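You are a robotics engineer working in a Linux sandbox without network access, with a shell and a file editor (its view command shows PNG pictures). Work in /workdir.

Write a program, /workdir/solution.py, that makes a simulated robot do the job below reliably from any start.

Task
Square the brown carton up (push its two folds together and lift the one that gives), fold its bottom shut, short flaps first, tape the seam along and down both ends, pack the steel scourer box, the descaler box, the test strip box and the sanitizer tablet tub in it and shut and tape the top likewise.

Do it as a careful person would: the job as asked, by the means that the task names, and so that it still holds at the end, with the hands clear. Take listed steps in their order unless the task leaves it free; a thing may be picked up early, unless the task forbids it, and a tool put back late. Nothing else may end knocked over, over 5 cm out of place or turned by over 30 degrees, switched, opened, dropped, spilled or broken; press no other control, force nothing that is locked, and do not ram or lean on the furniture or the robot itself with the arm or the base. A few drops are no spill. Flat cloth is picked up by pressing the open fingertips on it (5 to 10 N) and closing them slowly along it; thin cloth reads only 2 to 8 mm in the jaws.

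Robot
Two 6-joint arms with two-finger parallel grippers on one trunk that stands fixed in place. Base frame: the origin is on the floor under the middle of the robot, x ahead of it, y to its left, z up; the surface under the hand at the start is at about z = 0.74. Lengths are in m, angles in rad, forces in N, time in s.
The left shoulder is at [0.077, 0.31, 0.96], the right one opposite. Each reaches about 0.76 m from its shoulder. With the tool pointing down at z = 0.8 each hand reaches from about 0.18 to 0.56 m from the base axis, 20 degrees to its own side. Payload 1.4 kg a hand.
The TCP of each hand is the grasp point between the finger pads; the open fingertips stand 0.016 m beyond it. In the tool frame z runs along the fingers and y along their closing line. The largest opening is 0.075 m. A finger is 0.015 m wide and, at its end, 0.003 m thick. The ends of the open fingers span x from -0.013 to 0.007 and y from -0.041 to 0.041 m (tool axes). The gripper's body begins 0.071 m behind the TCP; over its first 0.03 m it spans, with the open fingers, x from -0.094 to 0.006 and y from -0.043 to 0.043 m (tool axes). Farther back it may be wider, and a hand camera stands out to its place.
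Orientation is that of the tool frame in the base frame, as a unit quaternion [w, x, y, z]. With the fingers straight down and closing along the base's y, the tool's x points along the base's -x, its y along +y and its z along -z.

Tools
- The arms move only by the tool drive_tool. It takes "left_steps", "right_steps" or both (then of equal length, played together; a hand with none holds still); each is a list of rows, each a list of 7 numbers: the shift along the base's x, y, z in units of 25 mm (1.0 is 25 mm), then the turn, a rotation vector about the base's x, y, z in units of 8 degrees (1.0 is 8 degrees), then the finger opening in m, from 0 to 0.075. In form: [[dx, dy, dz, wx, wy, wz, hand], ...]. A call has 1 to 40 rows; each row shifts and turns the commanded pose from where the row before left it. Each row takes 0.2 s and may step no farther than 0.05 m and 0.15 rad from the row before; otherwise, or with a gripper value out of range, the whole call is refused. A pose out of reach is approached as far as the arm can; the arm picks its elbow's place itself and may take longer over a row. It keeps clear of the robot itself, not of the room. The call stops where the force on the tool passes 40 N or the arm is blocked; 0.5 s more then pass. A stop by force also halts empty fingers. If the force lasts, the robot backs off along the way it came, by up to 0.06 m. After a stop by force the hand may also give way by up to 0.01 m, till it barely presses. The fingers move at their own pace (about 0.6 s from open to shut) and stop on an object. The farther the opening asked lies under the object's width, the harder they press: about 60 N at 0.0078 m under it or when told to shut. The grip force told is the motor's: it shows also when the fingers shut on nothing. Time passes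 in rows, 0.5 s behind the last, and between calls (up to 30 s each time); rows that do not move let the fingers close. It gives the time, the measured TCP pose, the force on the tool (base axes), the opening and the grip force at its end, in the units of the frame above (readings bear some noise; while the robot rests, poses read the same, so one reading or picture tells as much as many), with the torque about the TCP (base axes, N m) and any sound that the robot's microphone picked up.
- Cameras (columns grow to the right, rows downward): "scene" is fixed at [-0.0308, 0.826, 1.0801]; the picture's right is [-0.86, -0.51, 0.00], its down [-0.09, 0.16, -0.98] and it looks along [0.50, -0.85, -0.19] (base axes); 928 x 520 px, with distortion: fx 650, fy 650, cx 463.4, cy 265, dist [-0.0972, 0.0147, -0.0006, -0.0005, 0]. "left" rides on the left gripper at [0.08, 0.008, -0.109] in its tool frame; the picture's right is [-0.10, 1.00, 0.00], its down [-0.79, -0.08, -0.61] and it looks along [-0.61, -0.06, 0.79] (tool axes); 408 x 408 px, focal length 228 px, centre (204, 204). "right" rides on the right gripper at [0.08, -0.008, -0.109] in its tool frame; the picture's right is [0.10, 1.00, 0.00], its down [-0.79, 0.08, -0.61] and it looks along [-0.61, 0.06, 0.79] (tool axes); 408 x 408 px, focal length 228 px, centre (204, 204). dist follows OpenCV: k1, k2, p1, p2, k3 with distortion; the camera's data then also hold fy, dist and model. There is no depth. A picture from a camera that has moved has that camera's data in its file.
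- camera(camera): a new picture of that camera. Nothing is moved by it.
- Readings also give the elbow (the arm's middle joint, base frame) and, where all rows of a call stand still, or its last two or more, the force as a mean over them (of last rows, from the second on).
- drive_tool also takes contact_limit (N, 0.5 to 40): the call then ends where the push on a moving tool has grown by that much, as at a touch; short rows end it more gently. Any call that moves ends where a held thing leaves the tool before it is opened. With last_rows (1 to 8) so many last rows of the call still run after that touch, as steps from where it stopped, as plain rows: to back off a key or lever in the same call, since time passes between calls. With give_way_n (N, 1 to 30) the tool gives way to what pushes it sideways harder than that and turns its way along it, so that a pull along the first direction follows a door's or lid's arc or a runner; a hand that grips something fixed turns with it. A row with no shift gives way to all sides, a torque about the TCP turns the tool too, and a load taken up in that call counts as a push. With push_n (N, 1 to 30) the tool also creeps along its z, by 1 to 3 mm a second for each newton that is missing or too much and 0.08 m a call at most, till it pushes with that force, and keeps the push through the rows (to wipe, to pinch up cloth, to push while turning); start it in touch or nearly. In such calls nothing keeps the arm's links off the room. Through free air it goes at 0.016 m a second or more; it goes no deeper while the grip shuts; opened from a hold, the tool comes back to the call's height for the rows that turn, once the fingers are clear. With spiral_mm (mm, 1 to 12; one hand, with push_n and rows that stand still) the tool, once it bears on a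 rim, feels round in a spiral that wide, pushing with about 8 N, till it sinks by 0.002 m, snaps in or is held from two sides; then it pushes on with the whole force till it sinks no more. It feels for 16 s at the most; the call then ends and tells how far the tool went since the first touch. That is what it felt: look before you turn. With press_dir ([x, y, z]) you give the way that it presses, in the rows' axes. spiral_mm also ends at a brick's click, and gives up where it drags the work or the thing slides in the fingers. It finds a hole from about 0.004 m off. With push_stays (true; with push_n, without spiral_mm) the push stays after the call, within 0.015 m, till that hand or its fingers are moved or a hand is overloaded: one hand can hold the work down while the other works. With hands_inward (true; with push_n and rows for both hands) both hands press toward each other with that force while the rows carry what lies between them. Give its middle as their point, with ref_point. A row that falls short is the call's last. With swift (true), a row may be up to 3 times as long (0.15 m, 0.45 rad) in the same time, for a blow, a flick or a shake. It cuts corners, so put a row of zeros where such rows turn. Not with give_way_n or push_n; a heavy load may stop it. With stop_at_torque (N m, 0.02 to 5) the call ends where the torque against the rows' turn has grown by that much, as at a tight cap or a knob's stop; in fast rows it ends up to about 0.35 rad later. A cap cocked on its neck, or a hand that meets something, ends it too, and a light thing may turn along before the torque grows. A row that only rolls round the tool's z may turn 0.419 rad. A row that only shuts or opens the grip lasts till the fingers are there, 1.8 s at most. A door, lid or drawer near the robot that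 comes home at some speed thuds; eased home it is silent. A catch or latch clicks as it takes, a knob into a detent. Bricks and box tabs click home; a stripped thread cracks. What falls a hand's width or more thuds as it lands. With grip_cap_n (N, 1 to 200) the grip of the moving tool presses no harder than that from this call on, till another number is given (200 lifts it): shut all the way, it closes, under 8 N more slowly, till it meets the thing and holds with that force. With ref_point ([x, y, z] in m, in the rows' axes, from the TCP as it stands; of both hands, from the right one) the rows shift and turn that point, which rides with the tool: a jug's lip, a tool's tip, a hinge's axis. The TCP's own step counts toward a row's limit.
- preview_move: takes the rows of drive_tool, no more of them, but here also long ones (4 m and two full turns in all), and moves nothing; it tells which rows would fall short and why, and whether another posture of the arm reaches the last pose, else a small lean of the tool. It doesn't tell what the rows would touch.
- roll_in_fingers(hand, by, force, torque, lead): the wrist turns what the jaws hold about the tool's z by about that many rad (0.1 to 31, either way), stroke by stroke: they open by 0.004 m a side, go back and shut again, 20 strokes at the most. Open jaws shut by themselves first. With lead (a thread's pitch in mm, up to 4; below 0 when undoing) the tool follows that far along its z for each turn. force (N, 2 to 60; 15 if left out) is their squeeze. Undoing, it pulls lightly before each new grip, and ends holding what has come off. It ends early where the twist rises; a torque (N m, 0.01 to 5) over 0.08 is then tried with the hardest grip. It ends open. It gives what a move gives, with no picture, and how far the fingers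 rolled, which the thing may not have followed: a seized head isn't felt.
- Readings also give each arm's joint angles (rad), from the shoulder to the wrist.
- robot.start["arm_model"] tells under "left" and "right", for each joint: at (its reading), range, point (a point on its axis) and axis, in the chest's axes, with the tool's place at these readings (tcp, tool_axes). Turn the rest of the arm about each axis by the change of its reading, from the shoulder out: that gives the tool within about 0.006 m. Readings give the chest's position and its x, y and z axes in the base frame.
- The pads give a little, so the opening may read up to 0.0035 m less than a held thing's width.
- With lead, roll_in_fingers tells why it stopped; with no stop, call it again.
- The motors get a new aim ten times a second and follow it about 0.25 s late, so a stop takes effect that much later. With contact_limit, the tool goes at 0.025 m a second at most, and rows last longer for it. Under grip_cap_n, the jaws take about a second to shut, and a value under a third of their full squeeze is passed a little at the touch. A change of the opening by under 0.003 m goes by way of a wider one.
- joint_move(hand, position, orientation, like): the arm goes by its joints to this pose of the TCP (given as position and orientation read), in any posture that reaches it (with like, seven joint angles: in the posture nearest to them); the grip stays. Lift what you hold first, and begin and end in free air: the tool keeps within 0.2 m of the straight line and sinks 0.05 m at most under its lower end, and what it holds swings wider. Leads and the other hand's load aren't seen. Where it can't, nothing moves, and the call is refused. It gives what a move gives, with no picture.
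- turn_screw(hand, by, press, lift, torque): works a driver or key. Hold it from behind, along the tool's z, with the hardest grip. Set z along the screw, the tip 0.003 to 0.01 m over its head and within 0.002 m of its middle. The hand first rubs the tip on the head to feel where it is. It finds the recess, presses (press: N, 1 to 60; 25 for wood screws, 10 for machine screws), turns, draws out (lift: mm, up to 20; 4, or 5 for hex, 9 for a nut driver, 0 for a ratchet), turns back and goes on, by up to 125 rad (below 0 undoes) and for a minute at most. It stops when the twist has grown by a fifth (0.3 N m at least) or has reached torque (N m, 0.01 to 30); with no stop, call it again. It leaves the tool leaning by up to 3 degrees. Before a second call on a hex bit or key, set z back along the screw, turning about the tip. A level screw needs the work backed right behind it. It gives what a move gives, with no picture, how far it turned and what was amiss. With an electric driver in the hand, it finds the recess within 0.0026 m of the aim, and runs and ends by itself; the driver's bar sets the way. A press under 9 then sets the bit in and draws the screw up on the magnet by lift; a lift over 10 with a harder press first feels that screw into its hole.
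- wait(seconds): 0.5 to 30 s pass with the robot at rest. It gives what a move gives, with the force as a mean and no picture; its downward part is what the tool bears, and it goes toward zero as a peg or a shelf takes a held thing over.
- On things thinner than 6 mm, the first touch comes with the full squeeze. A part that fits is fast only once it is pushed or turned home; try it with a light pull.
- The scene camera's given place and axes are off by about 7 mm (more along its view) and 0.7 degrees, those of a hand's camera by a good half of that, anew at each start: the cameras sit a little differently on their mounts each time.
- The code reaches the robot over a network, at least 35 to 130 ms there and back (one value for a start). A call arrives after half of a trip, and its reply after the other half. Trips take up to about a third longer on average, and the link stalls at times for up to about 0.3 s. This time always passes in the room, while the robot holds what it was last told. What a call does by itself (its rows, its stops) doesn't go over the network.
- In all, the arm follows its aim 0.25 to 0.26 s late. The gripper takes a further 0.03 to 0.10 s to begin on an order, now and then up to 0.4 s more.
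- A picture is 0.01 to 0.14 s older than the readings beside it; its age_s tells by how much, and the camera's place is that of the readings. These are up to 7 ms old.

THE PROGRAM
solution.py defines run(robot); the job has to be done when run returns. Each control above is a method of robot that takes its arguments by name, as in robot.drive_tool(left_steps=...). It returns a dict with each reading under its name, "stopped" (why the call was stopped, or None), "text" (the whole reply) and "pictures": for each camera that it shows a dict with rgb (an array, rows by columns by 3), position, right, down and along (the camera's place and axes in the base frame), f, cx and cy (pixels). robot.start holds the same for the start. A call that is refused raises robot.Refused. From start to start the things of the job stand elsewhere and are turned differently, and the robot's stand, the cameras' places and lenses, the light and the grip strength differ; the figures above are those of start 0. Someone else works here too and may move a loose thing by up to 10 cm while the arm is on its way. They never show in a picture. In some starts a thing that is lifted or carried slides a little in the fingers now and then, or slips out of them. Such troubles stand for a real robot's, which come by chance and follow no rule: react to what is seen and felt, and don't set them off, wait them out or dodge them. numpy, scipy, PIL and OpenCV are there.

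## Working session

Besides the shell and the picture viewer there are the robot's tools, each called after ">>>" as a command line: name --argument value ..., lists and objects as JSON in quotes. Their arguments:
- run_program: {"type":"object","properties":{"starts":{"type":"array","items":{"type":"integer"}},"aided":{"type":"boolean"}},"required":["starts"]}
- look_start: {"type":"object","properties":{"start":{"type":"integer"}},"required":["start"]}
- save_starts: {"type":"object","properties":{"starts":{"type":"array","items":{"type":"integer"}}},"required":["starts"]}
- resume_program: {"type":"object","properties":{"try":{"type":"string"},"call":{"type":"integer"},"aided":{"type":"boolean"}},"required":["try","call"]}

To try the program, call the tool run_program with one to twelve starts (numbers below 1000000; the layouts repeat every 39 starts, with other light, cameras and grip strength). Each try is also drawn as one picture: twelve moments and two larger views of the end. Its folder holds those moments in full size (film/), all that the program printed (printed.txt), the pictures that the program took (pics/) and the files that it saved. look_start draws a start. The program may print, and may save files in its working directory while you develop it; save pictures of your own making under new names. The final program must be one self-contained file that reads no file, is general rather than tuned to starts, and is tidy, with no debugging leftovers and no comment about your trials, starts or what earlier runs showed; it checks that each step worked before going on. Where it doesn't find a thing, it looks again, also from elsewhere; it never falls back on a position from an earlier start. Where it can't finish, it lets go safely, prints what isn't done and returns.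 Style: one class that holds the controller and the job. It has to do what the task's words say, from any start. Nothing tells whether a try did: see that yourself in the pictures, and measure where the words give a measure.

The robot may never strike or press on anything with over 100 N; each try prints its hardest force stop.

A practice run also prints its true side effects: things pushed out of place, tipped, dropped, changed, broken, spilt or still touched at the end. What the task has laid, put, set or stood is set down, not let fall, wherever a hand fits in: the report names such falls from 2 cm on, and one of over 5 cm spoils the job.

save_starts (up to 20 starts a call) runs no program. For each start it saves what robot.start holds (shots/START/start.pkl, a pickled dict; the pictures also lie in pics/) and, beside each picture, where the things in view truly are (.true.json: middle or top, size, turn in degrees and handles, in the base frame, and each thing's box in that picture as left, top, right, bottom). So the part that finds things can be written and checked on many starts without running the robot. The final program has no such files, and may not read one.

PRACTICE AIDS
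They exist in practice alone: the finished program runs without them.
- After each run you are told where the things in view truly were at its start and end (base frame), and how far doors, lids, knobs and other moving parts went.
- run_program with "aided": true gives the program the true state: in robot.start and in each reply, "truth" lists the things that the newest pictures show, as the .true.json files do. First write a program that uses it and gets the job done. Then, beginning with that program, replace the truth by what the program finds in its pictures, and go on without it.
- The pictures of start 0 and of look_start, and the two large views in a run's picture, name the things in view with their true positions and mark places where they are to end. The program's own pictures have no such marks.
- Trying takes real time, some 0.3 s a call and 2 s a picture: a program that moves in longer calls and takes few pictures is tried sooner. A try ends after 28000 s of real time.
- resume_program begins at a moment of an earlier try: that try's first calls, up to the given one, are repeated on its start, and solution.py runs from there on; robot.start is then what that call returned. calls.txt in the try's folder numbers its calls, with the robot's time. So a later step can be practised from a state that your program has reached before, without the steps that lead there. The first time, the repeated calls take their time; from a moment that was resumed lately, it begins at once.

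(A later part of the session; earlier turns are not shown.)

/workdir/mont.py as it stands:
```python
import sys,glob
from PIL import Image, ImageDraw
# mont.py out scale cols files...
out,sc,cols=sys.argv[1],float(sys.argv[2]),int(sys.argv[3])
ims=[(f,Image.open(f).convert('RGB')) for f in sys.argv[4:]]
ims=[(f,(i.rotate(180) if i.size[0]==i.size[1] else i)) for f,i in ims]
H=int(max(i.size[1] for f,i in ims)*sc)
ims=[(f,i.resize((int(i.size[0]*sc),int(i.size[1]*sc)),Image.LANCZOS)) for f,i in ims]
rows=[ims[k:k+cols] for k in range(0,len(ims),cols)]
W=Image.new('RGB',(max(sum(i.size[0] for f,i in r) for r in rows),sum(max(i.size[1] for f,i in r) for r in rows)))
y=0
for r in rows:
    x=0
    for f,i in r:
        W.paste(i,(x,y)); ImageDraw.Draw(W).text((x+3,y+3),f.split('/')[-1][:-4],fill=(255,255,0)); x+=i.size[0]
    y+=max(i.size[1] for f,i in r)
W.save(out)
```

```bash
cd /workdir && cat src/a_head.py
```

```text
import itertools

import cv2
import numpy as np
from scipy.ndimage import map_coordinates
from scipy.optimize import least_squares
from scipy.spatial.distance import cdist
from scipy.spatial.transform import Rotation

SIDE = {'left': 1, 'right': -1}
TABLE = 0.74
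UP = np.array([0, 0, 1.0])
DOWN = np.diag([-1.0, 1, -1])
CORNERS = np.array(list(itertools.product((0, 1.0), repeat=3)))

# Arm: link frames, joint limits, joint stiffness (N m / rad) and the lag that friction causes (rad).
FLANGE = np.array([[0, 0, 1], [0, 1, 0], [-1, 0, 0.0]])
WRIST_TO_TCP = np.array([0.044, 0, 0.1663])
LOW = np.array([-2.5, -1.536, 0.035, -1.536, -1.536, -2.059])
HIGH = np.array([2.5, 2.059, 3.054, 1.536, 1.536, 2.059])
LEVER = np.array([0.45, 0.45, 0.35, 0.25, 0.18, 0.06])
STIFFNESS = np.array([80, 80, 80, 10, 10, 10.0])
LAG = np.radians([0.22, 0.1, 0.62, 0.8, 0.8, 0.72])
OPEN = 0.075
TIP = np.array([0, 0, 0.016])

# Balls (x, y, z, radius) that cover one finger, from its pad outward, and the rest of the hand.
FINGER_BALLS = np.array([(-3, 2, 11, 5), (-3, 3, 0, 7), (-5, 6, -18, 11), (-25, 5, -18, 9), (-7, 8, -38, 14), (-30, 8, -38, 14), (-50, 6, -40, 10),
                         (-8, 11, -60, 15), (-35, 11, -60, 15), (-62, 10, -58, 13), (-85, 10, -60, 11)]) / 1000
HAND_BALLS = np.array([*itertools.product((-77, -44, -11), (-27, 0, 27), [-85], [19]), (-44, 0, -115, 33), (-44, 0, -145, 33),
                       (-44, 0, -180, 34), (15, 0, -125, 10), (40, 0, -125, 10), (62, 0, -125, 10), (87, 0, -120, 21)]) / 1000

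# Outlines of the open fingertips in the right hand's picture (px), and the points that they start from.
TIP_OUTLINES = (np.array([(-21, 25), (-3, 0), (0, 0), (2, 2), (3, 12), (1, 27)], float),
                np.array([(-7, 27), (-7, 11), (-3.5, 1.5), (-1, 0), (2, 0.5), (16, 25)], float))
TIP_POINTS = np.array([[0.0068, -0.0385, 0.0145], [0.0066, 0.0397, 0.0145]])
HAND_OUTLINE = np.array([(142, 165), (110, 195), (45, 243), (2, 300), (60, 408), (340, 408), (385, 298), (272, 176),
                         (252, 180), (252, 300), (205, 300), (195, 272), (143, 268), (151, 185)], float)

# Carton: inner length and width, height of the long walls, flap length, board thickness.
LENGTH, WIDTH, HEIGHT, FLAP, BOARD = 0.24, 0.17, 0.112, 0.086, 0.0035


def turn(vector):
    return Rotation.from_rotvec(np.asarray(vector, float)).as_matrix()


def turn_vector(matrix):
    return Rotation.from_matrix(matrix).as_rotvec()


def rx(a):
    c, s = np.cos(a), np.sin(a)
    return np.array([[1, 0, 0], [0, c, -s], [0, s, c]])


def ry(a):
    c, s = np.cos(a), np.sin(a)
    return np.array([[c, 0, s], [0, 1, 0], [-s, 0, c]])


def rz(a):
    c, s = np.cos(a), np.sin(a)
    return np.array([[c, -s, 0], [s, c, 0], [0, 0, 1]])


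def rad(degrees):
    return np.radians(degrees)


def unit(v):
    return np.asarray(v, float) / np.linalg.norm(v)


def heading(a):
    return np.array([np.cos(a), np.sin(a), 0])


def frame(z, x):
    """The orientation with this z axis whose x axis is nearest to the given one."""
    z = unit(z)
    x = unit(x - z * (z @ x))
    return np.c_[x, np.cross(z, x), z]


def arm_base(hand):
    return np.array([0.06, 0.3 * SIDE[hand], 0.96])


def forward(hand, a):
    """TCP position, tool orientation and the shoulder, elbow and two wrist points."""
    R = rz(a[0])
    shoulder = arm_base(hand) + 0.02 * R[:, 0]
    R = R @ ry(a[1])
    elbow = shoulder + 0.264 * R[:, 2]
    R = R @ ry(a[2] - np.pi / 2)
    pitch = elbow + R @ [0.245, 0, 0.06]
    R = R @ ry(a[3])
    wrist = pitch + 0.074 * R[:, 0]
    R = R @ rz(a[4]) @ rx(a[5]) @ FLANGE
    return wrist + R @ WRIST_TO_TCP, R, (shoulder, elbow, pitch, wrist)


def inverse(hand, p, R):
    """Joint angles for a TCP pose. If it is too far away, the elbow bends backward."""
    wrist = p - R @ WRIST_TO_TCP - arm_base(hand)
    yaw = np.arctan2(wrist[1], wrist[0])
    M = rz(-yaw) @ R @ FLANGE.T
    pitch = np.arctan2(-M[2, 0], M[0, 0])
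    pitch += 2 * np.pi * (pitch < -np.pi / 2)
    r = np.hypot(*wrist[:2]) - 0.02 - 0.074 * np.cos(pitch)
    z = wrist[2] + 0.074 * np.sin(pitch)
    upper, fore = 0.264, np.hypot(0.245, 0.06)
    c = (r * r + z * z - upper ** 2 - fore ** 2) / (2 * upper * fore)
    bend = np.arccos(np.clip(c, -1, 1)) - 3 * max(c - 1, 0)
    shoulder = np.arctan2(r, z) - np.arctan2(fore * np.sin(bend), upper + fore * np.cos(bend))
    elbow = bend + np.arctan2(0.06, 0.245)
    return np.array([yaw, shoulder, elbow, pitch - shoulder - elbow + np.pi / 2,
                     np.arcsin(np.clip(M[1, 0], -1, 1)), np.arctan2(-M[1, 2], M[1, 1])])


def jacobian(hand, a, at):
    """Velocity and turn rate of the tool point `at` for each joint."""
    p, R, (shoulder, elbow, pitch, wrist) = forward(hand, a)
    side = rz(a[0])[:, 1]
    swing = rz(a[0]) @ ry(a[1] + a[2] + a[3] - np.pi / 2)[:, 2]
    axes = np.array([UP, side, side, side, swing, R[:, 2]])
    pivots = np.array([arm_base(hand), shoulder, elbow, pitch, wrist, wrist])
    return np.c_[np.cross(axes, p + R @ at - pivots), axes].T


def friction(a):
    """How far each joint lags behind its command. The shoulder's friction grows with its load."""
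    reach = 0.264 * np.sin(a[1]) + 0.252 * np.sin(a[1] + a[2] - 0.24)
    return LAG + [0, rad(2.6) * abs(reach), 0, 0, 0, 0]


def arm_balls(hand, a, opening):
    """Balls that cover an arm, as rows of centre, radius and the gap that each should keep from things."""
    p, R, (shoulder, elbow, pitch, wrist) = forward(hand, a)
    finger = FINGER_BALLS + [0, opening / 2, 0, 0]
    tool = np.r_[finger, finger * [1, -1, 1, 1], HAND_BALLS]
    fore, swing = (rz(a[0]) @ ry(angle - np.pi / 2)[:, 2] for angle in (a[1] + a[2], a[1] + a[2] + a[3]))
    links = np.r_[np.linspace(shoulder, elbow, 5)[2:], np.linspace(elbow + 0.06 * fore, pitch, 6), [wrist + 0.04 * swing]]
    return np.r_[np.c_[p + tool[:, :3] @ R.T, tool[:, 3], np.clip(-0.25 * tool[:, 2] - 0.002, -0.005, 0.015)],
                 np.c_[links, np.full((len(links), 2), (0.04, 0.02))]]


def gaps(balls, slabs):
    """The distance of each ball from the nearest block."""
    edges = slabs[:, [4, 2, 1]] - slabs[:, :1]
    size = np.linalg.norm(edges, axis=2)
    beyond = np.abs(np.einsum('bsk,sek->bse', balls[:, None, :3] - slabs.mean(1), edges / size[..., None])) - size / 2
    return (np.linalg.norm(np.maximum(beyond, 0), axis=2) + np.minimum(beyond.max(2), 0)).min(1) - balls[:, 3]


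def block(centre, size, axes=np.eye(3)):
    edges = (axes * size).T
    return slab(centre - edges.sum(0) / 2, *edges)


def slab(corner, a, b, c):
    """The eight corners of the block that three edges span."""
    return corner + CORNERS @ np.array([a, b, c])


def carton_slabs(corner, bottom, top):
    """Walls and flaps about the carton's middle: x along the long walls, z from bottom to top.

    `corner` is the angle between the walls, `bottom` and `top` how far the four flaps are folded in.
    """
    long, short = np.array([LENGTH, 0, 0]), WIDTH * heading(-corner)
    start, slabs = -(long + short) / 2, []
    for k, side in enumerate((long, short, -long, -short)):
        along = unit(side)
        out = np.cross(UP, along)
        half = HEIGHT / 2 - k % 2 * 0.004
        slabs.append(slab(start - half * UP, side, 2 * half * UP, BOARD * out))
        for end, fold in ((-UP, bottom[k]), (UP, top[k])):
            way, face = np.cos(fold) * end - np.sin(fold) * out, np.cos(fold) * out + np.sin(fold) * end
            hinge = start + half * end + BOARD / 2 * out + 0.003 * along
            slabs.append(slab(hinge - BOARD / 2 * face, side - 0.006 * along, FLAP * way, BOARD * face))
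        start = start + side
    return np.array(slabs)


def flat_slabs(x, y, yaw):
    """The flat carton on the table; `yaw` points from the fold that rests to the fold that gives."""
    axes = np.c_[heading(yaw), -UP, heading(yaw + np.pi / 2)]
    return carton_slabs(rad(2), np.zeros(4), np.zeros(4)) @ axes.T + [x, y, TABLE + 0.0067]


def project(view, points, eye=None):
    position, axes = eye or view['eye']
    q = (points - position) @ axes
    return q[..., :2] / np.maximum(q[..., 2:], 0.01) * view['f'] + [view['cx'], view['cy']]


def sample(image, pixels, **options):
    return map_coordinates(image, np.moveaxis(pixels[..., ::-1], -1, 0), **{'order': 1, 'mode': 'nearest', **options})


def brownness(rgb):
    rgb = rgb.astype(np.float32)
    return (rgb[..., 0] - rgb[..., 2]) / (rgb.mean(2) + 25)


def outline(view, slabs, eye=None, step=5):
    """Points on the silhouette of these blocks, as (block, corner, corner, fraction), and its normals."""
    height, width = view['rgb'].shape[:2]
    covered = np.zeros((2 * height, 2 * width), np.uint8)
    places, normals = [], []
    for k, corners in enumerate(np.clip(project(view, slabs, eye), -3000, 3000)):
        hull = cv2.convexHull(corners.astype(np.float32), returnPoints=False)[:, 0]
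        cv2.fillConvexPoly(covered, np.int32(np.round(corners[hull] * 32)), 1, 8, 4)
        for a, b in zip(hull, np.roll(hull, -1)):
            edge = corners[b] - corners[a]
            count = min(80, int(np.linalg.norm(edge) / step))
            places += [(k, a, b, (i + 0.5) / count) for i in range(count)]
            normals += [unit([edge[1], -edge[0]])] * count if count else []
    places, normals = np.reshape(places, (-1, 4)), np.reshape(normals, (-1, 2))
    pixels = project(view, on_edges(slabs, places), eye)
    keep = ((pixels > 3) & (pixels < [width - 4, height - 4])).all(1)
    for off in (0.8, 2.5):
        keep &= sample(covered, 2 * (pixels + off * normals), order=0) == 0
    return places[keep], normals[keep], pixels[keep]


def on_edges(slabs, places):
    k, a, b = places[:, :3].astype(int).T
    return slabs[k, a] + places[:, 3:] * (slabs[k, b] - slabs[k, a])


def find_edges(score, hidden, pixels, normals, reach):
    """How far along each normal the score drops from high to low, and whether it does."""
    steps = np.arange(-reach - 2, reach + 2.1, 0.5)
    line = pixels[:, None] + normals[:, None] * steps[:, None]
    value, blind = sample(score, line), sample(hidden, line, order=0, mode='constant', cval=1)
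    drop, steps = value[:, :-6] - value[:, 6:], steps[3:-3]
    drop[(blind[:, :-6] | blind[:, 6:] > 0) | (value[:, 6:] > 0.22)] = 0
    best = np.argmax(drop * np.exp(-0.5 * (steps / reach / 1.5) ** 2), 1)
    strength = drop[np.arange(len(best)), best]
    weight = np.clip(drop - strength[:, None] / 2, 0, None) * (np.abs(steps - steps[best][:, None]) <= 2.5)
    return (weight * steps).sum(1) / (weight.sum(1) + 1e-9), (strength > 0.25) & (np.abs(steps[best]) < reach)


def find_fingertips(view):
    """Pixels of the two open fingertips, or None where they do not stand out from what is behind them."""
    mirror = -SIDE[view['hand']]
    grey, found = view['rgb'].max(2).astype(np.float32)[:, ::mirror], []
    for shape, best in zip(TIP_OUTLINES, ((141, 171), (265, 181))):
        along = np.linspace(0, len(shape) - 1, 400)
        line = np.c_[[np.interp(along, range(len(shape)), c) for c in shape.T]].T
        arc = np.r_[0, np.cumsum(np.linalg.norm(np.diff(line, axis=0), axis=1))]
        line = line[np.searchsorted(arc, np.arange(0.5, arc[-1]))]
        normals = np.gradient(line, axis=0) @ [[0, -1], [1, 0]]
        normals /= np.linalg.norm(normals, axis=1, keepdims=True)
        for reach, step in ((22, 1), (1.2, 0.1)):
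            tries = np.stack(np.meshgrid(*[np.arange(-reach, reach + 0.01, step)] * 2), -1).reshape(-1, 1, 2) + best
            outer, inner = sample(grey, tries + line + normals), sample(grey, tries + line - normals)
            contrast = ((outer - inner) / (outer + inner + 20)).mean(1)
            best = tries[contrast.argmax(), 0]
        if contrast.max() < 0.2:
            return None
        found.append(best if mirror > 0 else [len(grey[0]) - 1 - best[0], best[1]])
    return np.array(found)


class Failed(Exception):
    """A step of the job did not work."""
```

```bash
cd /workdir && cat src/b_ctl.py src/b_plan.py
```

```text
class CartonJob:
    """Controller of both arms, perception and the steps of the job."""

    def __init__(self, robot):
        self.robot = robot
        self.reply = robot.start
        self.errors = {h: np.zeros(15) for h in SIDE}
        self.first_joints = {h: self.read_joints(h) for h in SIDE}
        self.opening = {h: OPEN for h in SIDE}
        self.payload = {h: (0.0, np.zeros(3)) for h in SIDE}
        self.obstacles = {'table': [block([0.5, 0, TABLE - 0.1], [3, 3, 0.2])], 'platform': [block([-0.04, 0, 0.7], [0.4, 1.1, 0.41])]}
        self.command, self.aim, self.lag, self.wrench = {}, {}, {}, {}
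        for hand in SIDE:
            self.forget_command(hand)

    # ------------------------------------------------------------------ arm control

    def read_joints(self, hand):
        q, s = self.reply[hand + '_joint angles'], -SIDE[hand]
        return np.array([s * q[0], q[1], q[3], q[4], -s * (q[5] - np.pi / 2), s * q[6]])

    def place(self, hand, joints, at=(0, 0, 0), errors=None):
        """Where the tool point `at` truly is at these motor angles, and the tool's orientation."""
        errors = self.errors[hand] if errors is None else errors
        p, R, _ = forward(hand, joints + errors[:6])
        return p + R @ at + errors[6:9], R

    def pose(self, hand, at=(0, 0, 0)):
        return self.place(hand, self.read_joints(hand), at)

    def aimed(self, hand, at=(0, 0, 0)):
        return self.place(hand, self.aim[hand], at)

    def forget_command(self, hand):
        """After a stop the robot's command is where the hand stands."""
        w, x, y, z = self.reply[hand + '_orientation']
        self.command[hand] = np.array(self.reply[hand + '_position']), Rotation.from_quat([x, y, z, w]).as_matrix()
        self.aim[hand] = self.read_joints(hand)
        self.lag[hand], self.wrench[hand] = np.zeros(6), np.zeros(6)

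    def solve(self, hand, p, R, at=(0, 0, 0)):
        """Motor angles that put the tool point `at` at this pose, and their distance from the limits."""
        a = inverse(hand, np.asarray(p) - R @ at - self.errors[hand][6:9], R) - self.errors[hand][:6]
        return a, min((a - LOW).min(), (HIGH - a).min(), a[2] - 0.35)

    def move(self, step=0.03, rows=1, **paths):
        """Drive one or both hands through waypoints, both in time with each other.

        A waypoint is a dict with any of p (place of the tool point `at`), R, w (opening) and F (force
        to exert there), or with q for motor angles; what is left out stays as it is.
        """
        paths = {h: path if isinstance(path, list) else [path] for h, path in paths.items()}
        now = {h: (self.aim[h], self.opening[h], self.wrench[h]) for h in paths}
        samples = {h: [] for h in paths}
        for k in range(max(map(len, paths.values()))):
            legs = {h: self.leg(h, now[h], path[k] if k < len(path) else {}, step) for h, path in paths.items()}
            count = max(rows, *(n for n, _ in legs.values()))
            for h, (_, along) in legs.items():
                samples[h] += [along((i + 1) / count) for i in range(count)]
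                now[h] = samples[h][-1]
        return self.play(samples)

    def leg(self, hand, start, to, step):
        """The number of rows that one leg of a path needs, and its state as a function of progress."""
        a0, opening, wrench0 = start
        at = np.asarray(to.get('at', (0, 0, 0)), float)
        p0, R0 = self.place(hand, a0, at)
        p1, R1 = np.asarray(to.get('p', p0), float), to.get('R', R0)
        spin = turn_vector(R1 @ R0.T)
        wrench1 = wrench0
        if 'F' in to:
            wrench1 = np.r_[to['F'], np.cross(R1 @ at, to['F'])]
        if 'q' in to:
            need = np.abs((to['q'] - a0) * [1.3, 1.3, 1.3, 1, 1, 0.8]).max() / min(0.1, 3 * step)
        else:
            need = max(np.linalg.norm(p1 - p0) / step, np.linalg.norm(spin) / min(0.1, 5 * step))

        def along(f):
            if 'q' in to:
                a = a0 + f * (to['q'] - a0)
            else:
                a, margin = self.solve(hand, p0 + f * (p1 - p0), turn(f * spin) @ R0, at)
                if margin < -0.03:
                    raise Failed(f'the {hand} arm cannot reach {np.round(p1, 3)}')
            return a, float(to.get('w', opening)), wrench0 + f * (wrench1 - wrench0)

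        return int(np.ceil(need + np.linalg.norm(wrench1[:3] - wrench0[:3]) / 2.5 - 1e-6)), along

    def play(self, samples):
        """Send the samples as rows. The command leads by what friction, payload and pressing take."""
        rows = {h: [] for h in samples}
        for step in zip(*samples.values()):
            targets = {}
            for hand, (a, opening, wrench) in zip(samples, step):
                change = a - self.aim[hand]
                wanted = np.sign(change) * friction(a) - self.lag[hand]
                self.lag[hand] += np.clip(wanted, -3 * np.abs(change), 3 * np.abs(change))
                self.aim[hand], self.opening[hand], self.wrench[hand] = a, opening, wrench
                weight, centre = self.payload[hand]
                torque = jacobian(hand, a, np.zeros(3)).T @ wrench + jacobian(hand, a, centre)[2] * weight
                lead = self.lag[hand] + torque / STIFFNESS
                p, R, _ = forward(hand, np.clip(a + lead, LOW + 0.01, HIGH - 0.01))
                targets[hand] = p - self.command[hand][0], turn_vector(R @ self.command[hand][1].T)
                self.command[hand] = p, R
            parts = int(max(max(np.linalg.norm(d) / 0.049, np.linalg.norm(t) / 0.148) for d, t in targets.values())) + 1
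            for hand, (d, t) in targets.items():
                rows[hand] += [[*(d / parts / 0.025).tolist(), *(t / parts / rad(8)).tolist(), self.opening[hand]]] * parts
        for k in range(0, max(map(len, rows.values())), 40):
            self.reply = self.robot.drive_tool(**{h + '_steps': r[k:k + 40] for h, r in rows.items()})
            if self.reply['stopped']:
                for hand in SIDE:
                    self.forget_command(hand)
                return False
        return True

    def settle(self, *hands, within=0.001, tries=5):
        """Take out what friction leaves of the position error of hands that touch nothing."""
        for _ in range(tries):
            off = [h for h in hands if np.linalg.norm(self.pose(h, TIP)[0] - self.aimed(h, TIP)[0]) > within]
            if not off:
                break
            for hand in off:
                error = self.aim[hand] - self.read_joints(hand)
                way = np.sign(error)
                lag = way * np.maximum(way * (self.lag[hand] + error), 0.75 * friction(self.aim[hand]))
                self.lag[hand] = np.where(np.abs(error) * LEVER > within / 2, np.clip(lag, -0.08, 0.08), self.lag[hand])
            self.move(**{hand: {} for hand in off})

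    def push(self, paths, step=0.012, within=0.005, most=6):
        """Follow waypoints against a resistance along their `way`, harder or softer where a hand trails or leads."""
        extra = dict.fromkeys(paths, 0.0)
        for ways in zip(*paths.values()):
            for _ in range(3):
                if not self.move(step, **{h: dict(to, F=to['F'] + extra[h] * to['way']) for h, to in zip(paths, ways)}):
                    return False
                behind = {h: (to['p'] - self.pose(h, to['at'])[0]) @ to['way'] for h, to in zip(paths, ways)}
                print('   ', {h[0]: (np.round(behind[h] * 1e3), np.round((to['p'] - self.pose(h, to['at'])[0])*1e3), np.round(extra[h], 1)) for h, to in zip(paths, ways)})
                for hand, to in zip(paths, ways):
                    give = to['way'] @ jacobian(hand, self.aim[hand], to['at'])[:3]
                    extra[hand] = np.clip(extra[hand] + 0.7 * behind[hand] / (give / STIFFNESS @ give), -most / 2, most)
                if max(behind.values()) < within:
                    break
        return True

    # ------------------------------------------------------------------ planning

    def slabs(self, *but):
        return np.array([s for name, slabs in self.obstacles.items() if name not in but for s in slabs])

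    def balls(self, hand, joints, opening):
        balls = arm_balls(hand, joints + self.errors[hand][:6], opening)
        balls[:, :3] += self.errors[hand][6:9]
        return balls

    def shortfalls(self, paths, fixed):
        """By how much these paths lack joint range and clearance: 0 is ample, from 1 on they cannot be run.

        A waypoint's `avoid` holds blocks that stand there at that moment only, `spare` a gap for the fingertips too.
        """
        joints, opening, lacks = dict(self.aim), dict(self.opening), []
        balls = {h: self.balls(h, joints[h], opening[h]) for h in SIDE}
        for k, step in enumerate(zip(*paths.values())):
            for hand, to in zip(paths, step):
                a = to['q'] if 'q' in to else self.solve(hand, to['p'], to['R'], to.get('at', np.zeros(3)))[0]
                opening[hand] = to.get('w', opening[hand])
                own = balls[hand] = self.balls(hand, a, opening[hand])
                lacks.append(np.r_[LOW + 0.16 - a, a + 0.16 - HIGH, 0.55 - a[2]] / 0.15)
                wanted = np.maximum(own[:, 4], to.get('spare', -1))
                lacks.append((wanted - gaps(own, np.r_[fixed, to['avoid']] if 'avoid' in to else fixed)) / np.maximum(wanted, 0.008))
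                lacks.append(np.abs(a - joints[hand]) - (1.2 if k else 9))
                joints[hand] = a
            left, right = balls['left'], balls['right']
            between = (cdist(left[:, :3], right[:, :3]) - right[:, 3]).min(1) - left[:, 3]
            lacks.append(1 - between / 0.025)
        return np.maximum(np.concatenate(lacks), 0)

    def choose(self, plan, usual, spread, but=(), tries=6):
        """The parameters near the usual ones for which `plan` gives paths with ample room, and their worst shortfall."""
        fixed, usual, spread = self.slabs(*but), np.asarray(usual, float), np.asarray(spread, float)
        random, best = np.random.default_rng(0), None
        for k in range(tries):
            fit = least_squares(lambda x: np.r_[self.shortfalls(plan(*(usual + spread * x)), fixed), 0.3 * x],
                                random.uniform(-1.8, 1.8, len(usual)) * (k > 0), bounds=(-2, 2), max_nfev=25, ftol=0.003)
            best = fit if best is None or fit.cost < best.cost else best
            worst = best.fun[:-len(usual)].max()
            if worst < 0.5:
                break
        return usual + spread * best.x, worst

    def planned(self, plan, usual, spread, but=()):
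        x, worst = self.choose(plan, usual, spread, but)
        print('  plan', np.round(x, 2), round(worst, 2))
        if worst > 1:
            raise Failed('there is no room for the arms')
        return plan(*x)

    def travel(self, **goals):
        """Bring the hands through free air to these waypoints, round whatever stands between."""
        ends = {h: to['q'] if 'q' in to else self.solve(h, to['p'], to['R'], to.get('at', np.zeros(3)))[0] for h, to in goals.items()}
        widths = {h: to.get('w', self.opening[h]) for h, to in goals.items()}

        def plan(*x):
            paths = {}
            for (hand, end), bends in zip(ends.items(), np.reshape(x, (-1, 2, 6))):
                f = np.linspace(0, 1, 13)[1:, None]
                way = self.aim[hand] + f * (end - self.aim[hand]) + np.sin(np.pi * f * [1, 2]) @ bends
                paths[hand] = [dict(q=q, w=np.interp(t, [0.3, 0.7], [self.opening[hand], widths[hand]]), spare=min(0.025, 0.15 * min(t, 1 - t)))
                               for q, t in zip(way, f[:, 0])]
            return paths

        return self.move(step=0.04, **self.planned(plan, np.zeros(12 * len(goals)), np.full(12 * len(goals), 0.4)))
```

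```bash
cd /workdir && cat src/c_see.py src/z_dev.py b.sh tmp/common.py
```

```text
    # ------------------------------------------------------------------ cameras and calibration

    def look(self, hand):
        """A picture of a hand's camera, with the camera's place in the tool and in the room."""
        view = dict(self.robot.camera(camera=hand)['pictures'][hand], hand=hand, joints=self.read_joints(hand))
        p, R, _ = forward(hand, view['joints'])
        view['mount'] = R.T @ (view['position'] - p), R.T @ np.c_[view['right'], view['down'], view['along']]
        view['eye'] = self.eye(view)
        return view

    def mounted(self, view, errors):
        place, axes = view['mount']
        return place + axes @ errors[9:12], axes @ turn(errors[12:15])

    def eye(self, view, errors=None):
        errors = self.errors[view['hand']] if errors is None else errors
        p, R = self.place(view['hand'], view['joints'], errors=errors)
        place, axes = self.mounted(view, errors)
        return p + R @ place, R @ axes

    def own_hand(self, view):
        """Mask of the open gripper in its own camera's picture."""
        shape = HAND_OUTLINE if view['hand'] == 'right' else HAND_OUTLINE * [-1, 1] + [407, 0]
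        mask = cv2.fillPoly(np.zeros(view['rgb'].shape[:2], np.uint8), [np.int32(shape)], 1)
        return cv2.dilate(mask, np.ones((9, 9), np.uint8))

    def fit_eye(self, view, slabs, reaches):
        """The camera pose that lays the blocks' silhouette on the picture's brown, and how well that fits."""
        score, hidden = brownness(view['rgb']), self.own_hand(view)
        position, axes = view['eye']
        shift = np.zeros(6)

        def shifted(x):
            return position + x[:3], turn(x[3:]) @ axes

        for reach in reaches:
            places, normals, pixels = outline(view, slabs, shifted(shift))
            if len(places) < 30:
                return None
            offsets, found = find_edges(score, hidden, pixels, normals, reach)
            if found.sum() < 30:
                return None
            points, normals = on_edges(slabs, places[found]), normals[found]
            seen = pixels[found] + normals * offsets[found, None]
            leeway = np.repeat([0.03 if reach < 10 else 0.003, 0.1], 3)
            fit = least_squares(lambda x: np.r_[((project(view, points, shifted(x)) - seen) * normals).sum(1), x / leeway],
                                shift, loss='cauchy' if reach < 20 else 'soft_l1', f_scale=max(0.7, reach / 6))
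            shift = fit.x
        if np.median(np.abs(fit.fun[:-6])) > 0.3:
            return None
        spread = np.linalg.inv(fit.jac.T @ fit.jac) / 2 + np.diag(np.repeat([0.0007, 0.002], 3) ** 2)
        return shifted(shift), np.linalg.cholesky(np.linalg.inv(spread)).T

    def adjust(self, sightings, fingertips, flat):
        """Fit both arms' errors and the flat carton's pose to all sightings of it and of the fingertips."""
        leeway = np.r_[np.tile(np.r_[[0.012] * 3, [0.04] * 3, [0.03] * 3, 0.004, 0.004, 0.006, [0.007] * 3], 2), 0.1, 0.1, 0.3]
        prior = np.r_[np.zeros(30), flat]

        def misfit(x):
            errors, parts = dict(zip(SIDE, x[:30].reshape(2, 15))), []
            for view, then, (position, axes), weight in sightings:
                back = rz(then[2] - x[32])
                p, R = self.eye(view, errors[view['hand']])
                p = back @ (p - [x[30], x[31], 0]) + [then[0], then[1], 0]
                parts.append(weight @ np.r_[p - position, turn_vector(back @ R @ axes.T)])
            for view, pixels in fingertips:
                points = TIP_POINTS * [1, -SIDE[view['hand']], 1]
                parts.append((project(view, points, self.mounted(view, errors[view['hand']])) - pixels).ravel() / 0.8)
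            for hand, joints in self.first_joints.items():
                parts.append((self.place(hand, joints, errors=errors[hand])[0] - forward(hand, joints)[0]) / [0.004, 0.004, 0.003])
            return np.concatenate([*parts, (x - prior) / leeway])

        fit = least_squares(misfit, np.r_[self.errors['left'], self.errors['right'], flat], x_scale=leeway, loss='soft_l1', f_scale=2)
        self.errors = dict(zip(SIDE, fit.x[:30].reshape(2, 15)))
        self.cov = np.linalg.inv(fit.jac.T @ fit.jac)
        return fit.x[30:], np.linalg.norm(fit.fun[:6 * len(sightings)].reshape(-1, 6), axis=1)

import pickle, os, sys, traceback
np.set_printoptions(precision=4, suppress=True, linewidth=200)
class Spy:
    def __init__(s, r, n): s.r = r; s.n = n; s.start = r.start; s.Refused = r.Refused; s.last = []
    def __getattr__(s, k):
        def f(**kw):
            o = getattr(s.r, k)(**kw); s.n += 1
            if k == 'camera': s.last.append(o)
            else:
                s.last = []
                extra = [l for l in o['text'].split('\n') if not l.startswith(('left_', 'right_', 't:', 'chest', 'stops so far', 'stopped in', 'left joints', 'right joints'))]
                if extra or o['stopped']: print('  >>', s.n, o['stopped'], extra)
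            return o
        return f
class Dev(CartonJob):
    dry = False
    def ck(s, name):
        d = {k: v for k, v in s.__dict__.items() if k not in ('robot',)}
        pickle.dump((s.robot.n, d), open(f'ck_{name}.pkl', 'wb')); print('CK', name, s.robot.n)
    def snap(s, *cams, keys=()):
        for c in cams: s.robot.camera(camera=c)
        print('  pic', s.robot.n, end=' ')
        T = s.things()
        print(*[f"{n}" + (str(t.get('centre')) if 'now' not in t else '') + ''.join(f' {t[k]}' for k in ('now', 'yaw', 'tilt') if k in t) + ';' for n, t in sorted(T.items()) if any(k in n + '$' for k in keys)])
        return T
    def things(s): return {t['name'].replace('brown carton', 'bc'): t for o in s.robot.last for t in o.get('truth', [])}
    def st(s, tag, *hands, at=(0, 0, 0)):
        for h in hands:
            p, R = s.pose(h, at); p1, R1 = s.aimed(h, at)
            print(tag, h[0], s.robot.n, np.round(p, 3), 'e', np.round((p - p1) * 1e3).astype(int), np.round(np.degrees(turn_vector(R @ R1.T)), 1), 'F', s.reply[h + '_wrist_force'], 'w', s.reply[h + '_width'])
def Rx(d): return rx(rad(d))
def Ry(d): return ry(rad(d))
def Rz(d): return rz(rad(d))
def run(robot):
    n = 0; d = None
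    if RESUME: n, d = pickle.load(open('/workdir/runs/%s/ck_%s.pkl' % RESUME, 'rb'))
    j = Dev(Spy(robot, n))
    if d: j.__dict__.update(d); j.reply = robot.start if 'left_position' in robot.start else j.reply
    try: script(j)
    except Exception: print(traceback.format_exc()[-400:])
#!/bin/bash
# ./b.sh <<E (RESUME=..., def script(j)) E  -> solution.py, then dry run
cat > tmp/script.py; cat src/[a-y]_*.py src/z_dev.py tmp/common.py tmp/script.py > solution.py; python3 dry.py $1
def cal(j,s=8): j.errors=pickle.load(open('/workdir/tmp/err.pkl','rb'))[s]
def A(*x): return np.array(x,float)
ROLL=A(.028,.0075,0); ROLLER=A(.1405,-.05,0)
def aimcam(j,h,target,eye,spins=range(-180,180,10)):
    """tool pose with camera at eye looking at target (target 17 deg off the tool axis)"""
    best=None; d=unit(np.array(target)-eye)
    for s in spins:
        R=frame(d,A(0.01,0.02,-1))@Rz(s)@Ry(15); a,m=j.solve(h,eye,R,A(.08,0,-.109))
        tip=j.place(h,a,TIP)[0]
        sc=min(m,.3)-.1*abs(a[5])-10*max(0,.81-tip[2])
        if m>.02 and (best is None or sc>best[0]): best=sc,a
    return best[1]
def turn90(j,c,yaw,h0,c2,yaw2,h1,grip=0.,beta=35,F=8,w=.06):
    u=heading(yaw); v=heading(yaw+np.pi/2)
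    def hands(c,yaw,h,al,gap,f):
        u=heading(yaw); v=heading(yaw+np.pi/2); e=np.sin(rad(al))*v-np.cos(rad(al))*UP; z=np.cos(rad(beta))*u+np.sin(rad(beta))*e
        p=A(c[0],c[1],TABLE+h); RR=frame(-.55*u+.65*v-.52*UP,-v-UP)
        return dict(p=p-(.1235+gap)*u,R=frame(z,e),at=A(.005,0,.016),w=w,F=f*u),dict(p=p+(.1235+gap)*u,R=RR,at=A(.005,0,.016),w=0,F=-f*u)
    def go(*ws,step=.02):
        ok=j.move(left=[x[0] for x in ws],right=[x[1] for x in ws],step=step); j.st('','left','right',at=A(.005,0,.016)); return ok
    go(hands(c,yaw,h0+.1,50,.04,0),step=.03); go(hands(c,yaw,h0,50,.02,0)); go(hands(c,yaw,h0,50,0,0),hands(c,yaw,h0,50,0,F),step=.008)
    cm=(np.array(c)+c2)/2
    go(hands(c,yaw,h0+.03,50,0,F),hands(c,yaw,.165,35,0,F),hands(cm,(yaw+yaw2)/2,.185,5,0,F),hands(c2,yaw2,.18,-25,0,F),hands(c2,yaw2,h1+.02,-40,0,F))
    j.snap('left','scene',keys=['bc$'])
    go(hands(c2,yaw2,h1,-40,0,F),step=.008); go(hands(c2,yaw2,h1,-40,0,0),hands(c2,yaw2,h1,-40,.025,0),step=.01); go(hands(c2,yaw2,h1+.06,-10,.06,0))
def park(j,*hs): j.move(**{h:dict(q=rad([25*SIDE[h],0,78,72,0,0])) for h in hs})
FT=A(.005,0,.016)
def cslabs(c,yaw,zc,up,down=(0,0,0,0)):
    """flaps order: +v long, +u short, -v long, -u short"""
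    return carton_slabs(rad(90),rad(down),rad(up))@rz(yaw).T+[c[0],c[1],zc]
def gunslabs(p,G): return np.array([block(A(-.094,-.017,0),[.125,.034,.022]),block(A(.028,.0075,0),[.11,.11,.052]),block(A(.12,-.04,0),[.07,.05,.056])])@G.T+p
def aimtool(i,el,az,roll):
    """tool z along i, dipped by el, swung by az; camera below/behind at roll 0"""
    i=Rz(az)@i; z=np.cos(rad(el))*i-np.sin(rad(el))*UP
    return frame(z,-np.sin(rad(el))*i-np.cos(rad(el))*UP)@Rz(roll)
def both(j,paths,a,b,step=.015,tag=''):
    ok=j.move(step=step,**{h:p[a:b] for h,p in paths.items()}); j.st(tag,*paths,at=FT); return ok
def shorts(j,c,yaw,zc,top=158,hold=5,r=.052,down=(0,0,0,0)):
    u=heading(yaw); c=A(c[0],c[1],zc+.052)
    K=[(0,.03,0),(0,0,0),(20,0,2.5),(45,0,5),(75,0,4.5),(105,0,4.5),(135,0,4),(top,0,4),(125,0,2),(95,0,0),(80,.03,0),(70,.1,0)]
    av=[cslabs(c,yaw,zc,[0,th+3,0,th+3],down) for th,_,_ in K]
    def plan(*x):
        P={}
        for h,(e0,e1,a0,a1,r0,r1) in zip(SIDE,np.reshape(x,(2,6))):
            i=u*SIDE[h]; P[h]=[]
            for (th,off,F),s in zip(K,av):
                t=rad(th); way=np.cos(t)*UP+np.sin(t)*i; n=np.sin(t)*UP-np.cos(t)*i; f=th/top
                P[h].append(dict(p=c-.122*i+r*way+(.002+off)*n,R=aimtool(i,e0+f*(e1-e0),a0+f*(a1-a0),r0+f*(r1-r0)),w=0,at=FT,F=-F*n,avoid=s))
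        return P
    P=j.planned(plan,[35,75,0,0,0,0]*2,[25,20,40,40,60,60]*2,but=['carton'])
    j.travel(**{h:p[0] for h,p in P.items()})
    both(j,P,1,4); j.snap('scene',keys=['bc$','flap'])
    both(j,P,4,8); j.snap('scene',keys=['bc$','flap'])
    j.robot.wait(seconds=hold)
    both(j,P,8,12); j.snap('scene',keys=['bc$','flap'])
    j.obstacles['carton']=[block(A(c[0],c[1],zc),[.25,.18,.285],rz(yaw))]
def longs(j,c,yaw,zc,r=.06,down=(0,0,0,0),probe=True):
    """left hand folds the far flap, right hand the near one"""
    u=heading(yaw); v=heading(yaw+np.pi/2); c=A(c[0],c[1],zc+.056)
    K=[(0,.025,0),(0,0,0),(10,0,5),(20,0,5.5),(30,0,5.5),(40,0,5.5),(50,0,5.5),(62,0,5.5),(75,0,5.5),(89,0,5.5),(70,0,2),(53,0,0),(50,.035,0)]
    av=[cslabs(c,yaw,zc,[th+3,90,th+3,90],down) for th,_,_ in K]
    def plan(*x):
        P={}; ds=x[12]
        for h,(e0,e1,a0,a1,r0,r1) in zip(SIDE,np.reshape(x[:12],(2,6))):
            i=-v*SIDE[h]; P[h]=[]
            for (th,off,F),sl in zip(K,av):
                t=rad(th); way=np.cos(t)*UP+np.sin(t)*i; n=np.sin(t)*UP-np.cos(t)*i; f=th/90
                P[h].append(dict(p=c-.087*i+r*way+(.002+off)*n+ds*u,R=aimtool(u*SIDE[h],e0+f*(e1-e0),a0+f*(a1-a0),r0+f*(r1-r0)),w=0,at=FT,F=-F*(n+.2*way*min(1,(90-th)/25)),way=-n,avoid=sl))
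        return P
    P=j.planned(plan,[45,50,-50,-20,0,0,45,50,-60,-30,0,0,-.02],[25,20,40,40,60,60]*2+[.02],but=['carton'])
    j.travel(**{h:p[0] for h,p in P.items()})
    both(j,P,1,2); j.settle(*SIDE,within=.003,tries=2)
    j.push({h:p[2:10] for h,p in P.items()}); j.snap('scene',keys=['bc$','flap'])
    return P
def holddown(j,c,yaw,zc,s=-.085,F=12):
    u=heading(yaw); v=heading(yaw+np.pi/2); c=A(c[0],c[1],zc+.056)+s*u
    def plan(el,az):
        R=Rz(az)@aimtool(u,el,0,0)
        return dict(left=[dict(p=c+h*UP,R=R,w=w,at=FT,F=-f*UP,way=-UP,avoid=cslabs(c-s*u,yaw,zc,[t,90,t,90])) for h,f,t,w in ((.075,0,53,.066),(.044,0,56,.066),(.028,.7*F,69,.05),(.014,.9*F,81,.042),(.001,F,91,.04))])
    P=j.planned(plan,[55,0],[10,5],but=['carton'])
    j.travel(left=P['left'][0]); both(j,P,1,2); j.push(dict(left=P['left'][2:]),within=.004); j.snap('scene',keys=['bc$','flap'])
def gunR(d,psi):
    c,s=np.cos(rad(psi)),np.sin(rad(psi)); return np.c_[-c*d-s*UP,-s*d+c*UP,np.cross(UP,d)]
def tapeplan(c,yaw,top,beta,gx,psis):
    d=-heading(yaw); c=A(c[0],c[1],top); T=Ry(-beta)@DOWN@Rz(180); at=T.T@(ROLLER-A(gx,-.017,-.005))
    p1,p2,p3,p4,p5=psis; E=.1235; r=.013
    K=[(-E-r-.03,-.045,p1,0,0),(-E-r,-.045,p1,0,0),(-E-r,-.045,p1,3,0),(-E-r,0,p1,3,1),(-E-.009,.009,(p1+p2)/2,3,-1.5),(-E+.015,r,p2,1,-4),(-.04,r,(2*p2+p3)/3,1,-4),(.04,r,(p2+2*p3)/3,1,-4),(E-.01,r,p3,1,-4),(E+.011,.01,p3,0,-2),(E+r+.003,-.005,p4,0,-1),(E+r+.003,-.07,p4,0,-1),(E+r+.003,-.075,p5,0,-2),(E+r+.04,-.075,p5,0,0)]
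    return [dict(p=c+s*d+z*UP,R=gunR(d,psi)@T,at=at,F=fd*d+fz*UP) for s,z,psi,fd,fz in K]
def lower_left(j,c,yaw,top,el=32,s=.09,F=9):
    u=heading(yaw); j.move(left=dict(p=A(c[0],c[1],top-.001)-s*u,R=aimtool(u,el,0,0),at=FT,F=-F*UP),step=.008); j.st('low','left',at=FT)
def gunaway(j,g=A(.378,-.575,.769),yaw=40,gx=-.052,beta=20):
    G=Rz(yaw); T=Ry(-beta)@DOWN@Rz(180); H=A(gx,-.017,-.005)
    j.travel(right=dict(p=g+G@H+[0,0,.12],R=G@T)); j.move(right=dict(p=g+G@H+[0,0,.002]),step=.01); j.payload['right']=(0,np.zeros(3))
    j.move(right=dict(w=.055),rows=2); j.move(right=dict(p=g+G@(H+[-.02,0,.1])))
```

```bash
cd /workdir
sed -n '/^RESUME/,$p' runs/042_start8/solution.py; cat runs/042_start8/printed.txt | tail -60; python3 mont.py tmp/a.png 1.0 2 runs/042_start8/pics/182_scene.png runs/042_start8/pics/198_scene.png runs/042_start8/pics/205_right.png runs/042_start8/pics/184_left.png
```

```text
RESUME=('041_start8','low')
def script(j):
    c,yaw=A(.399,-.235,.939),rad(-73); u=heading(yaw); d=-u; v=heading(yaw+np.pi/2); at=j.P[0]['at']; T=Ry(-20)@DOWN@Rz(180)
    def go(s,z,psi,fd,fz,step=.005):
        w=dict(p=c+s*d+z*UP,R=gunR(d,psi)@T,at=at,F=fd*d+fz*UP); j.move(right=w,step=step); p=j.pose('right',at)[0]
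        print(j.robot.n,(s,z,psi,fd,fz),np.round((p-w['p'])@np.c_[d,v,UP]*1e3),np.round(A(*j.reply['right_wrist_force'])@np.c_[d,v,UP],1),j.reply['right_width'])
    go(-.16,.04,70,0,0,.02); go(-.115,.03,62,0,0,.01); go(-.115,.013,62,0,-1)
    for k,F in enumerate((2,3,4.5,6,8,10)):
        go(-.115+.02*k,.013,62,0,-F); go(-.095+.02*k,.013,62,0,-F)
    j.snap('left',keys=['bc$','gun'])
    go(.005,.013,62,0,0); go(.005,.05,65,0,0); go(0,.1,65,0,0,.01); go(-.2,.08,80,0,0,.02); j.snap('scene',keys=['bc$','gun'])
    R=aimtool(u,25,0,0)
    j.move(left=[dict(F=[0,0,0],at=FT),dict(p=c+.1*d+.04*UP,at=FT),dict(p=c+.15*d+.02*UP,at=FT),dict(p=c+.14*d-.045*UP,R=R,w=.06,at=FT),dict(p=c+.124*d-.045*UP,at=FT)],step=.015)
    j.snap('left',keys=['bc$','k bottom','t bottom']); j.ck('back')
    go(-.16,-.08,86,0,0,.02); go(-.1365,-.08,86,0,0)
    for k,F in enumerate((3,5,7,9)):
        j.move(left=dict(F=(F-1)*u,at=FT),right=dict(F=F*d,at=at)); go(-.1365,-.065+.015*k,86,F,0)
    j.move(left=dict(F=0*u,at=FT),right=dict(F=0*d,at=at)); go(-.2,-.02,86,0,0); j.snap('scene',keys=['bc$','gun'])
    gunaway(j); j.travel(right=dict(q=aimcam(j,'right',c+.12*u-.04*UP,c+.3*u+.08*UP-.1*v))); j.snap('right')
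122 (-0.16, 0.04, 70, 0, 0) [-5.  7.  3.] [-0.2  0.8 -6.1] 0.0218
123 (-0.115, 0.03, 62, 0, 0) [3. 3. 1.] [-2.5  1.2 -1. ] 0.0218
124 (-0.115, 0.013, 62, 0, -1) [-3. -2.  1.] [-1.2  1.8 -0.7] 0.0218
125 (-0.115, 0.013, 62, 0, -2) [-2. -1. -0.] [-0.2  1.8  0.3] 0.0218
126 (-0.095, 0.013, 62, 0, -2) [-3.  1.  0.] [-1.8  2.7 -0.4] 0.0218
127 (-0.095, 0.013, 62, 0, -3) [-2.  1.  0.] [-0.8  2.9  0.8] 0.0218
128 (-0.075, 0.013, 62, 0, -3) [-5.  1. -1.] [-1.9  1.6 -1.9] 0.0218
129 (-0.07500000000000001, 0.013, 62, 0, -4.5) [-3.  0. -1.] [-1.6  1.1  0.6] 0.0218
  >> 130 None ['heard: rip']
130 (-0.055, 0.013, 62, 0, -4.5) [-5. -1. -1.] [-1.9 -0.2  0.1] 0.0218
131 (-0.05500000000000001, 0.013, 62, 0, -6) [-4. -1. -2.] [-0.6  1.1 -0.1] 0.0218
  >> 132 None ['heard: rip']
132 (-0.035, 0.013, 62, 0, -6) [-6. -4. -2.] [-1.5 -2.  -2.2] 0.0218
133 (-0.035, 0.013, 62, 0, -8) [-6. -5. -3.] [-1.5 -1.1  0.6] 0.0218
  >> 134 None ['heard: rip']
134 (-0.015, 0.013, 62, 0, -8) [-10.  -5.  -3.] [-2.9 -1.3 -0.4] 0.0218
135 (-0.015, 0.013, 62, 0, -10) [-9. -6. -3.] [-2.7 -0.6  3.1] 0.0218
  >> 136 None ['heard: rip']
136 (0.0050000000000000044, 0.013, 62, 0, -10) [-15.  -7.  -4.] [-2.3 -0.9  1.9] 0.0218
  pic 137 bc[0.315, -0.26, 0.881] -73.0 90; red tape gun[0.389, -0.222, 1.098] -77.0 88;
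138 (0.005, 0.013, 62, 0, 0) [-12.  -4.   0.] [-1.5  0.2 -5. ] 0.0218
139 (0.005, 0.05, 65, 0, 0) [3. 4. 3.] [-0. -3. -8.] 0.0218
  >> 140 None ['heard: snap']
140 (0, 0.1, 65, 0, 0) [2. 7. 2.] [ 0.3 -1.8 -8.3] 0.0218
141 (-0.2, 0.08, 80, 0, 0) [-6.  2. -0.] [ 2.7 -1.7 -9. ] 0.0218
  pic 142 bc[0.315, -0.26, 0.881] -73.0 90; red tape gun[0.464, -0.451, 1.165] -74.0 90;
  pic 144 bc[0.315, -0.26, 0.881] -73.0 90; bc back bottom flap 90.3; bc front bottom flap 90.4; bc left bottom flap 97.2; bc right bottom flap 92.7;
CK back 144
145 (-0.16, -0.08, 86, 0, 0) [ 2. -3. -1.] [-3.5  1.  -2. ] 0.0218
146 (-0.1365, -0.08, 86, 0, 0) [-4.  2.  3.] [-3.3  1.  -2.3] 0.0218
148 (-0.1365, -0.065, 86, 3, 0) [ 0.  2. -4.] [-3.3  1.1 -7.3] 0.0218
  >> 150 None ['heard: rip']
150 (-0.1365, -0.05, 86, 5, 0) [ 1.  2. -5.] [-5.   1.3 -7.3] 0.0218
152 (-0.1365, -0.035, 86, 7, 0) [ 4.  0. -5.] [-6.6 -1.4 -7.3] 0.0218
154 (-0.1365, -0.020000000000000004, 86, 9, 0) [ 8. -2. -6.] [-6.4 -0.9 -8. ] 0.0218
156 (-0.2, -0.02, 86, 0, 0) [-2.  4.  1.] [ 4.6 -1.4 -7.6] 0.0218
  pic 157 bc[0.32, -0.262, 0.881] -71.0 90; red tape gun[0.469, -0.462, 1.063] -64.0 91;
  plan [0. 0. 0. 0. 0. 0. 0. 0. 0. 0. 0. 0.] 0.0
  >> 158 None ['heard: snap']
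  plan [-0.   -0.    0.   -0.07 -0.   -0.04  0.    0.   -0.    0.13  0.    0.08] 0.8
  pic 163 
```

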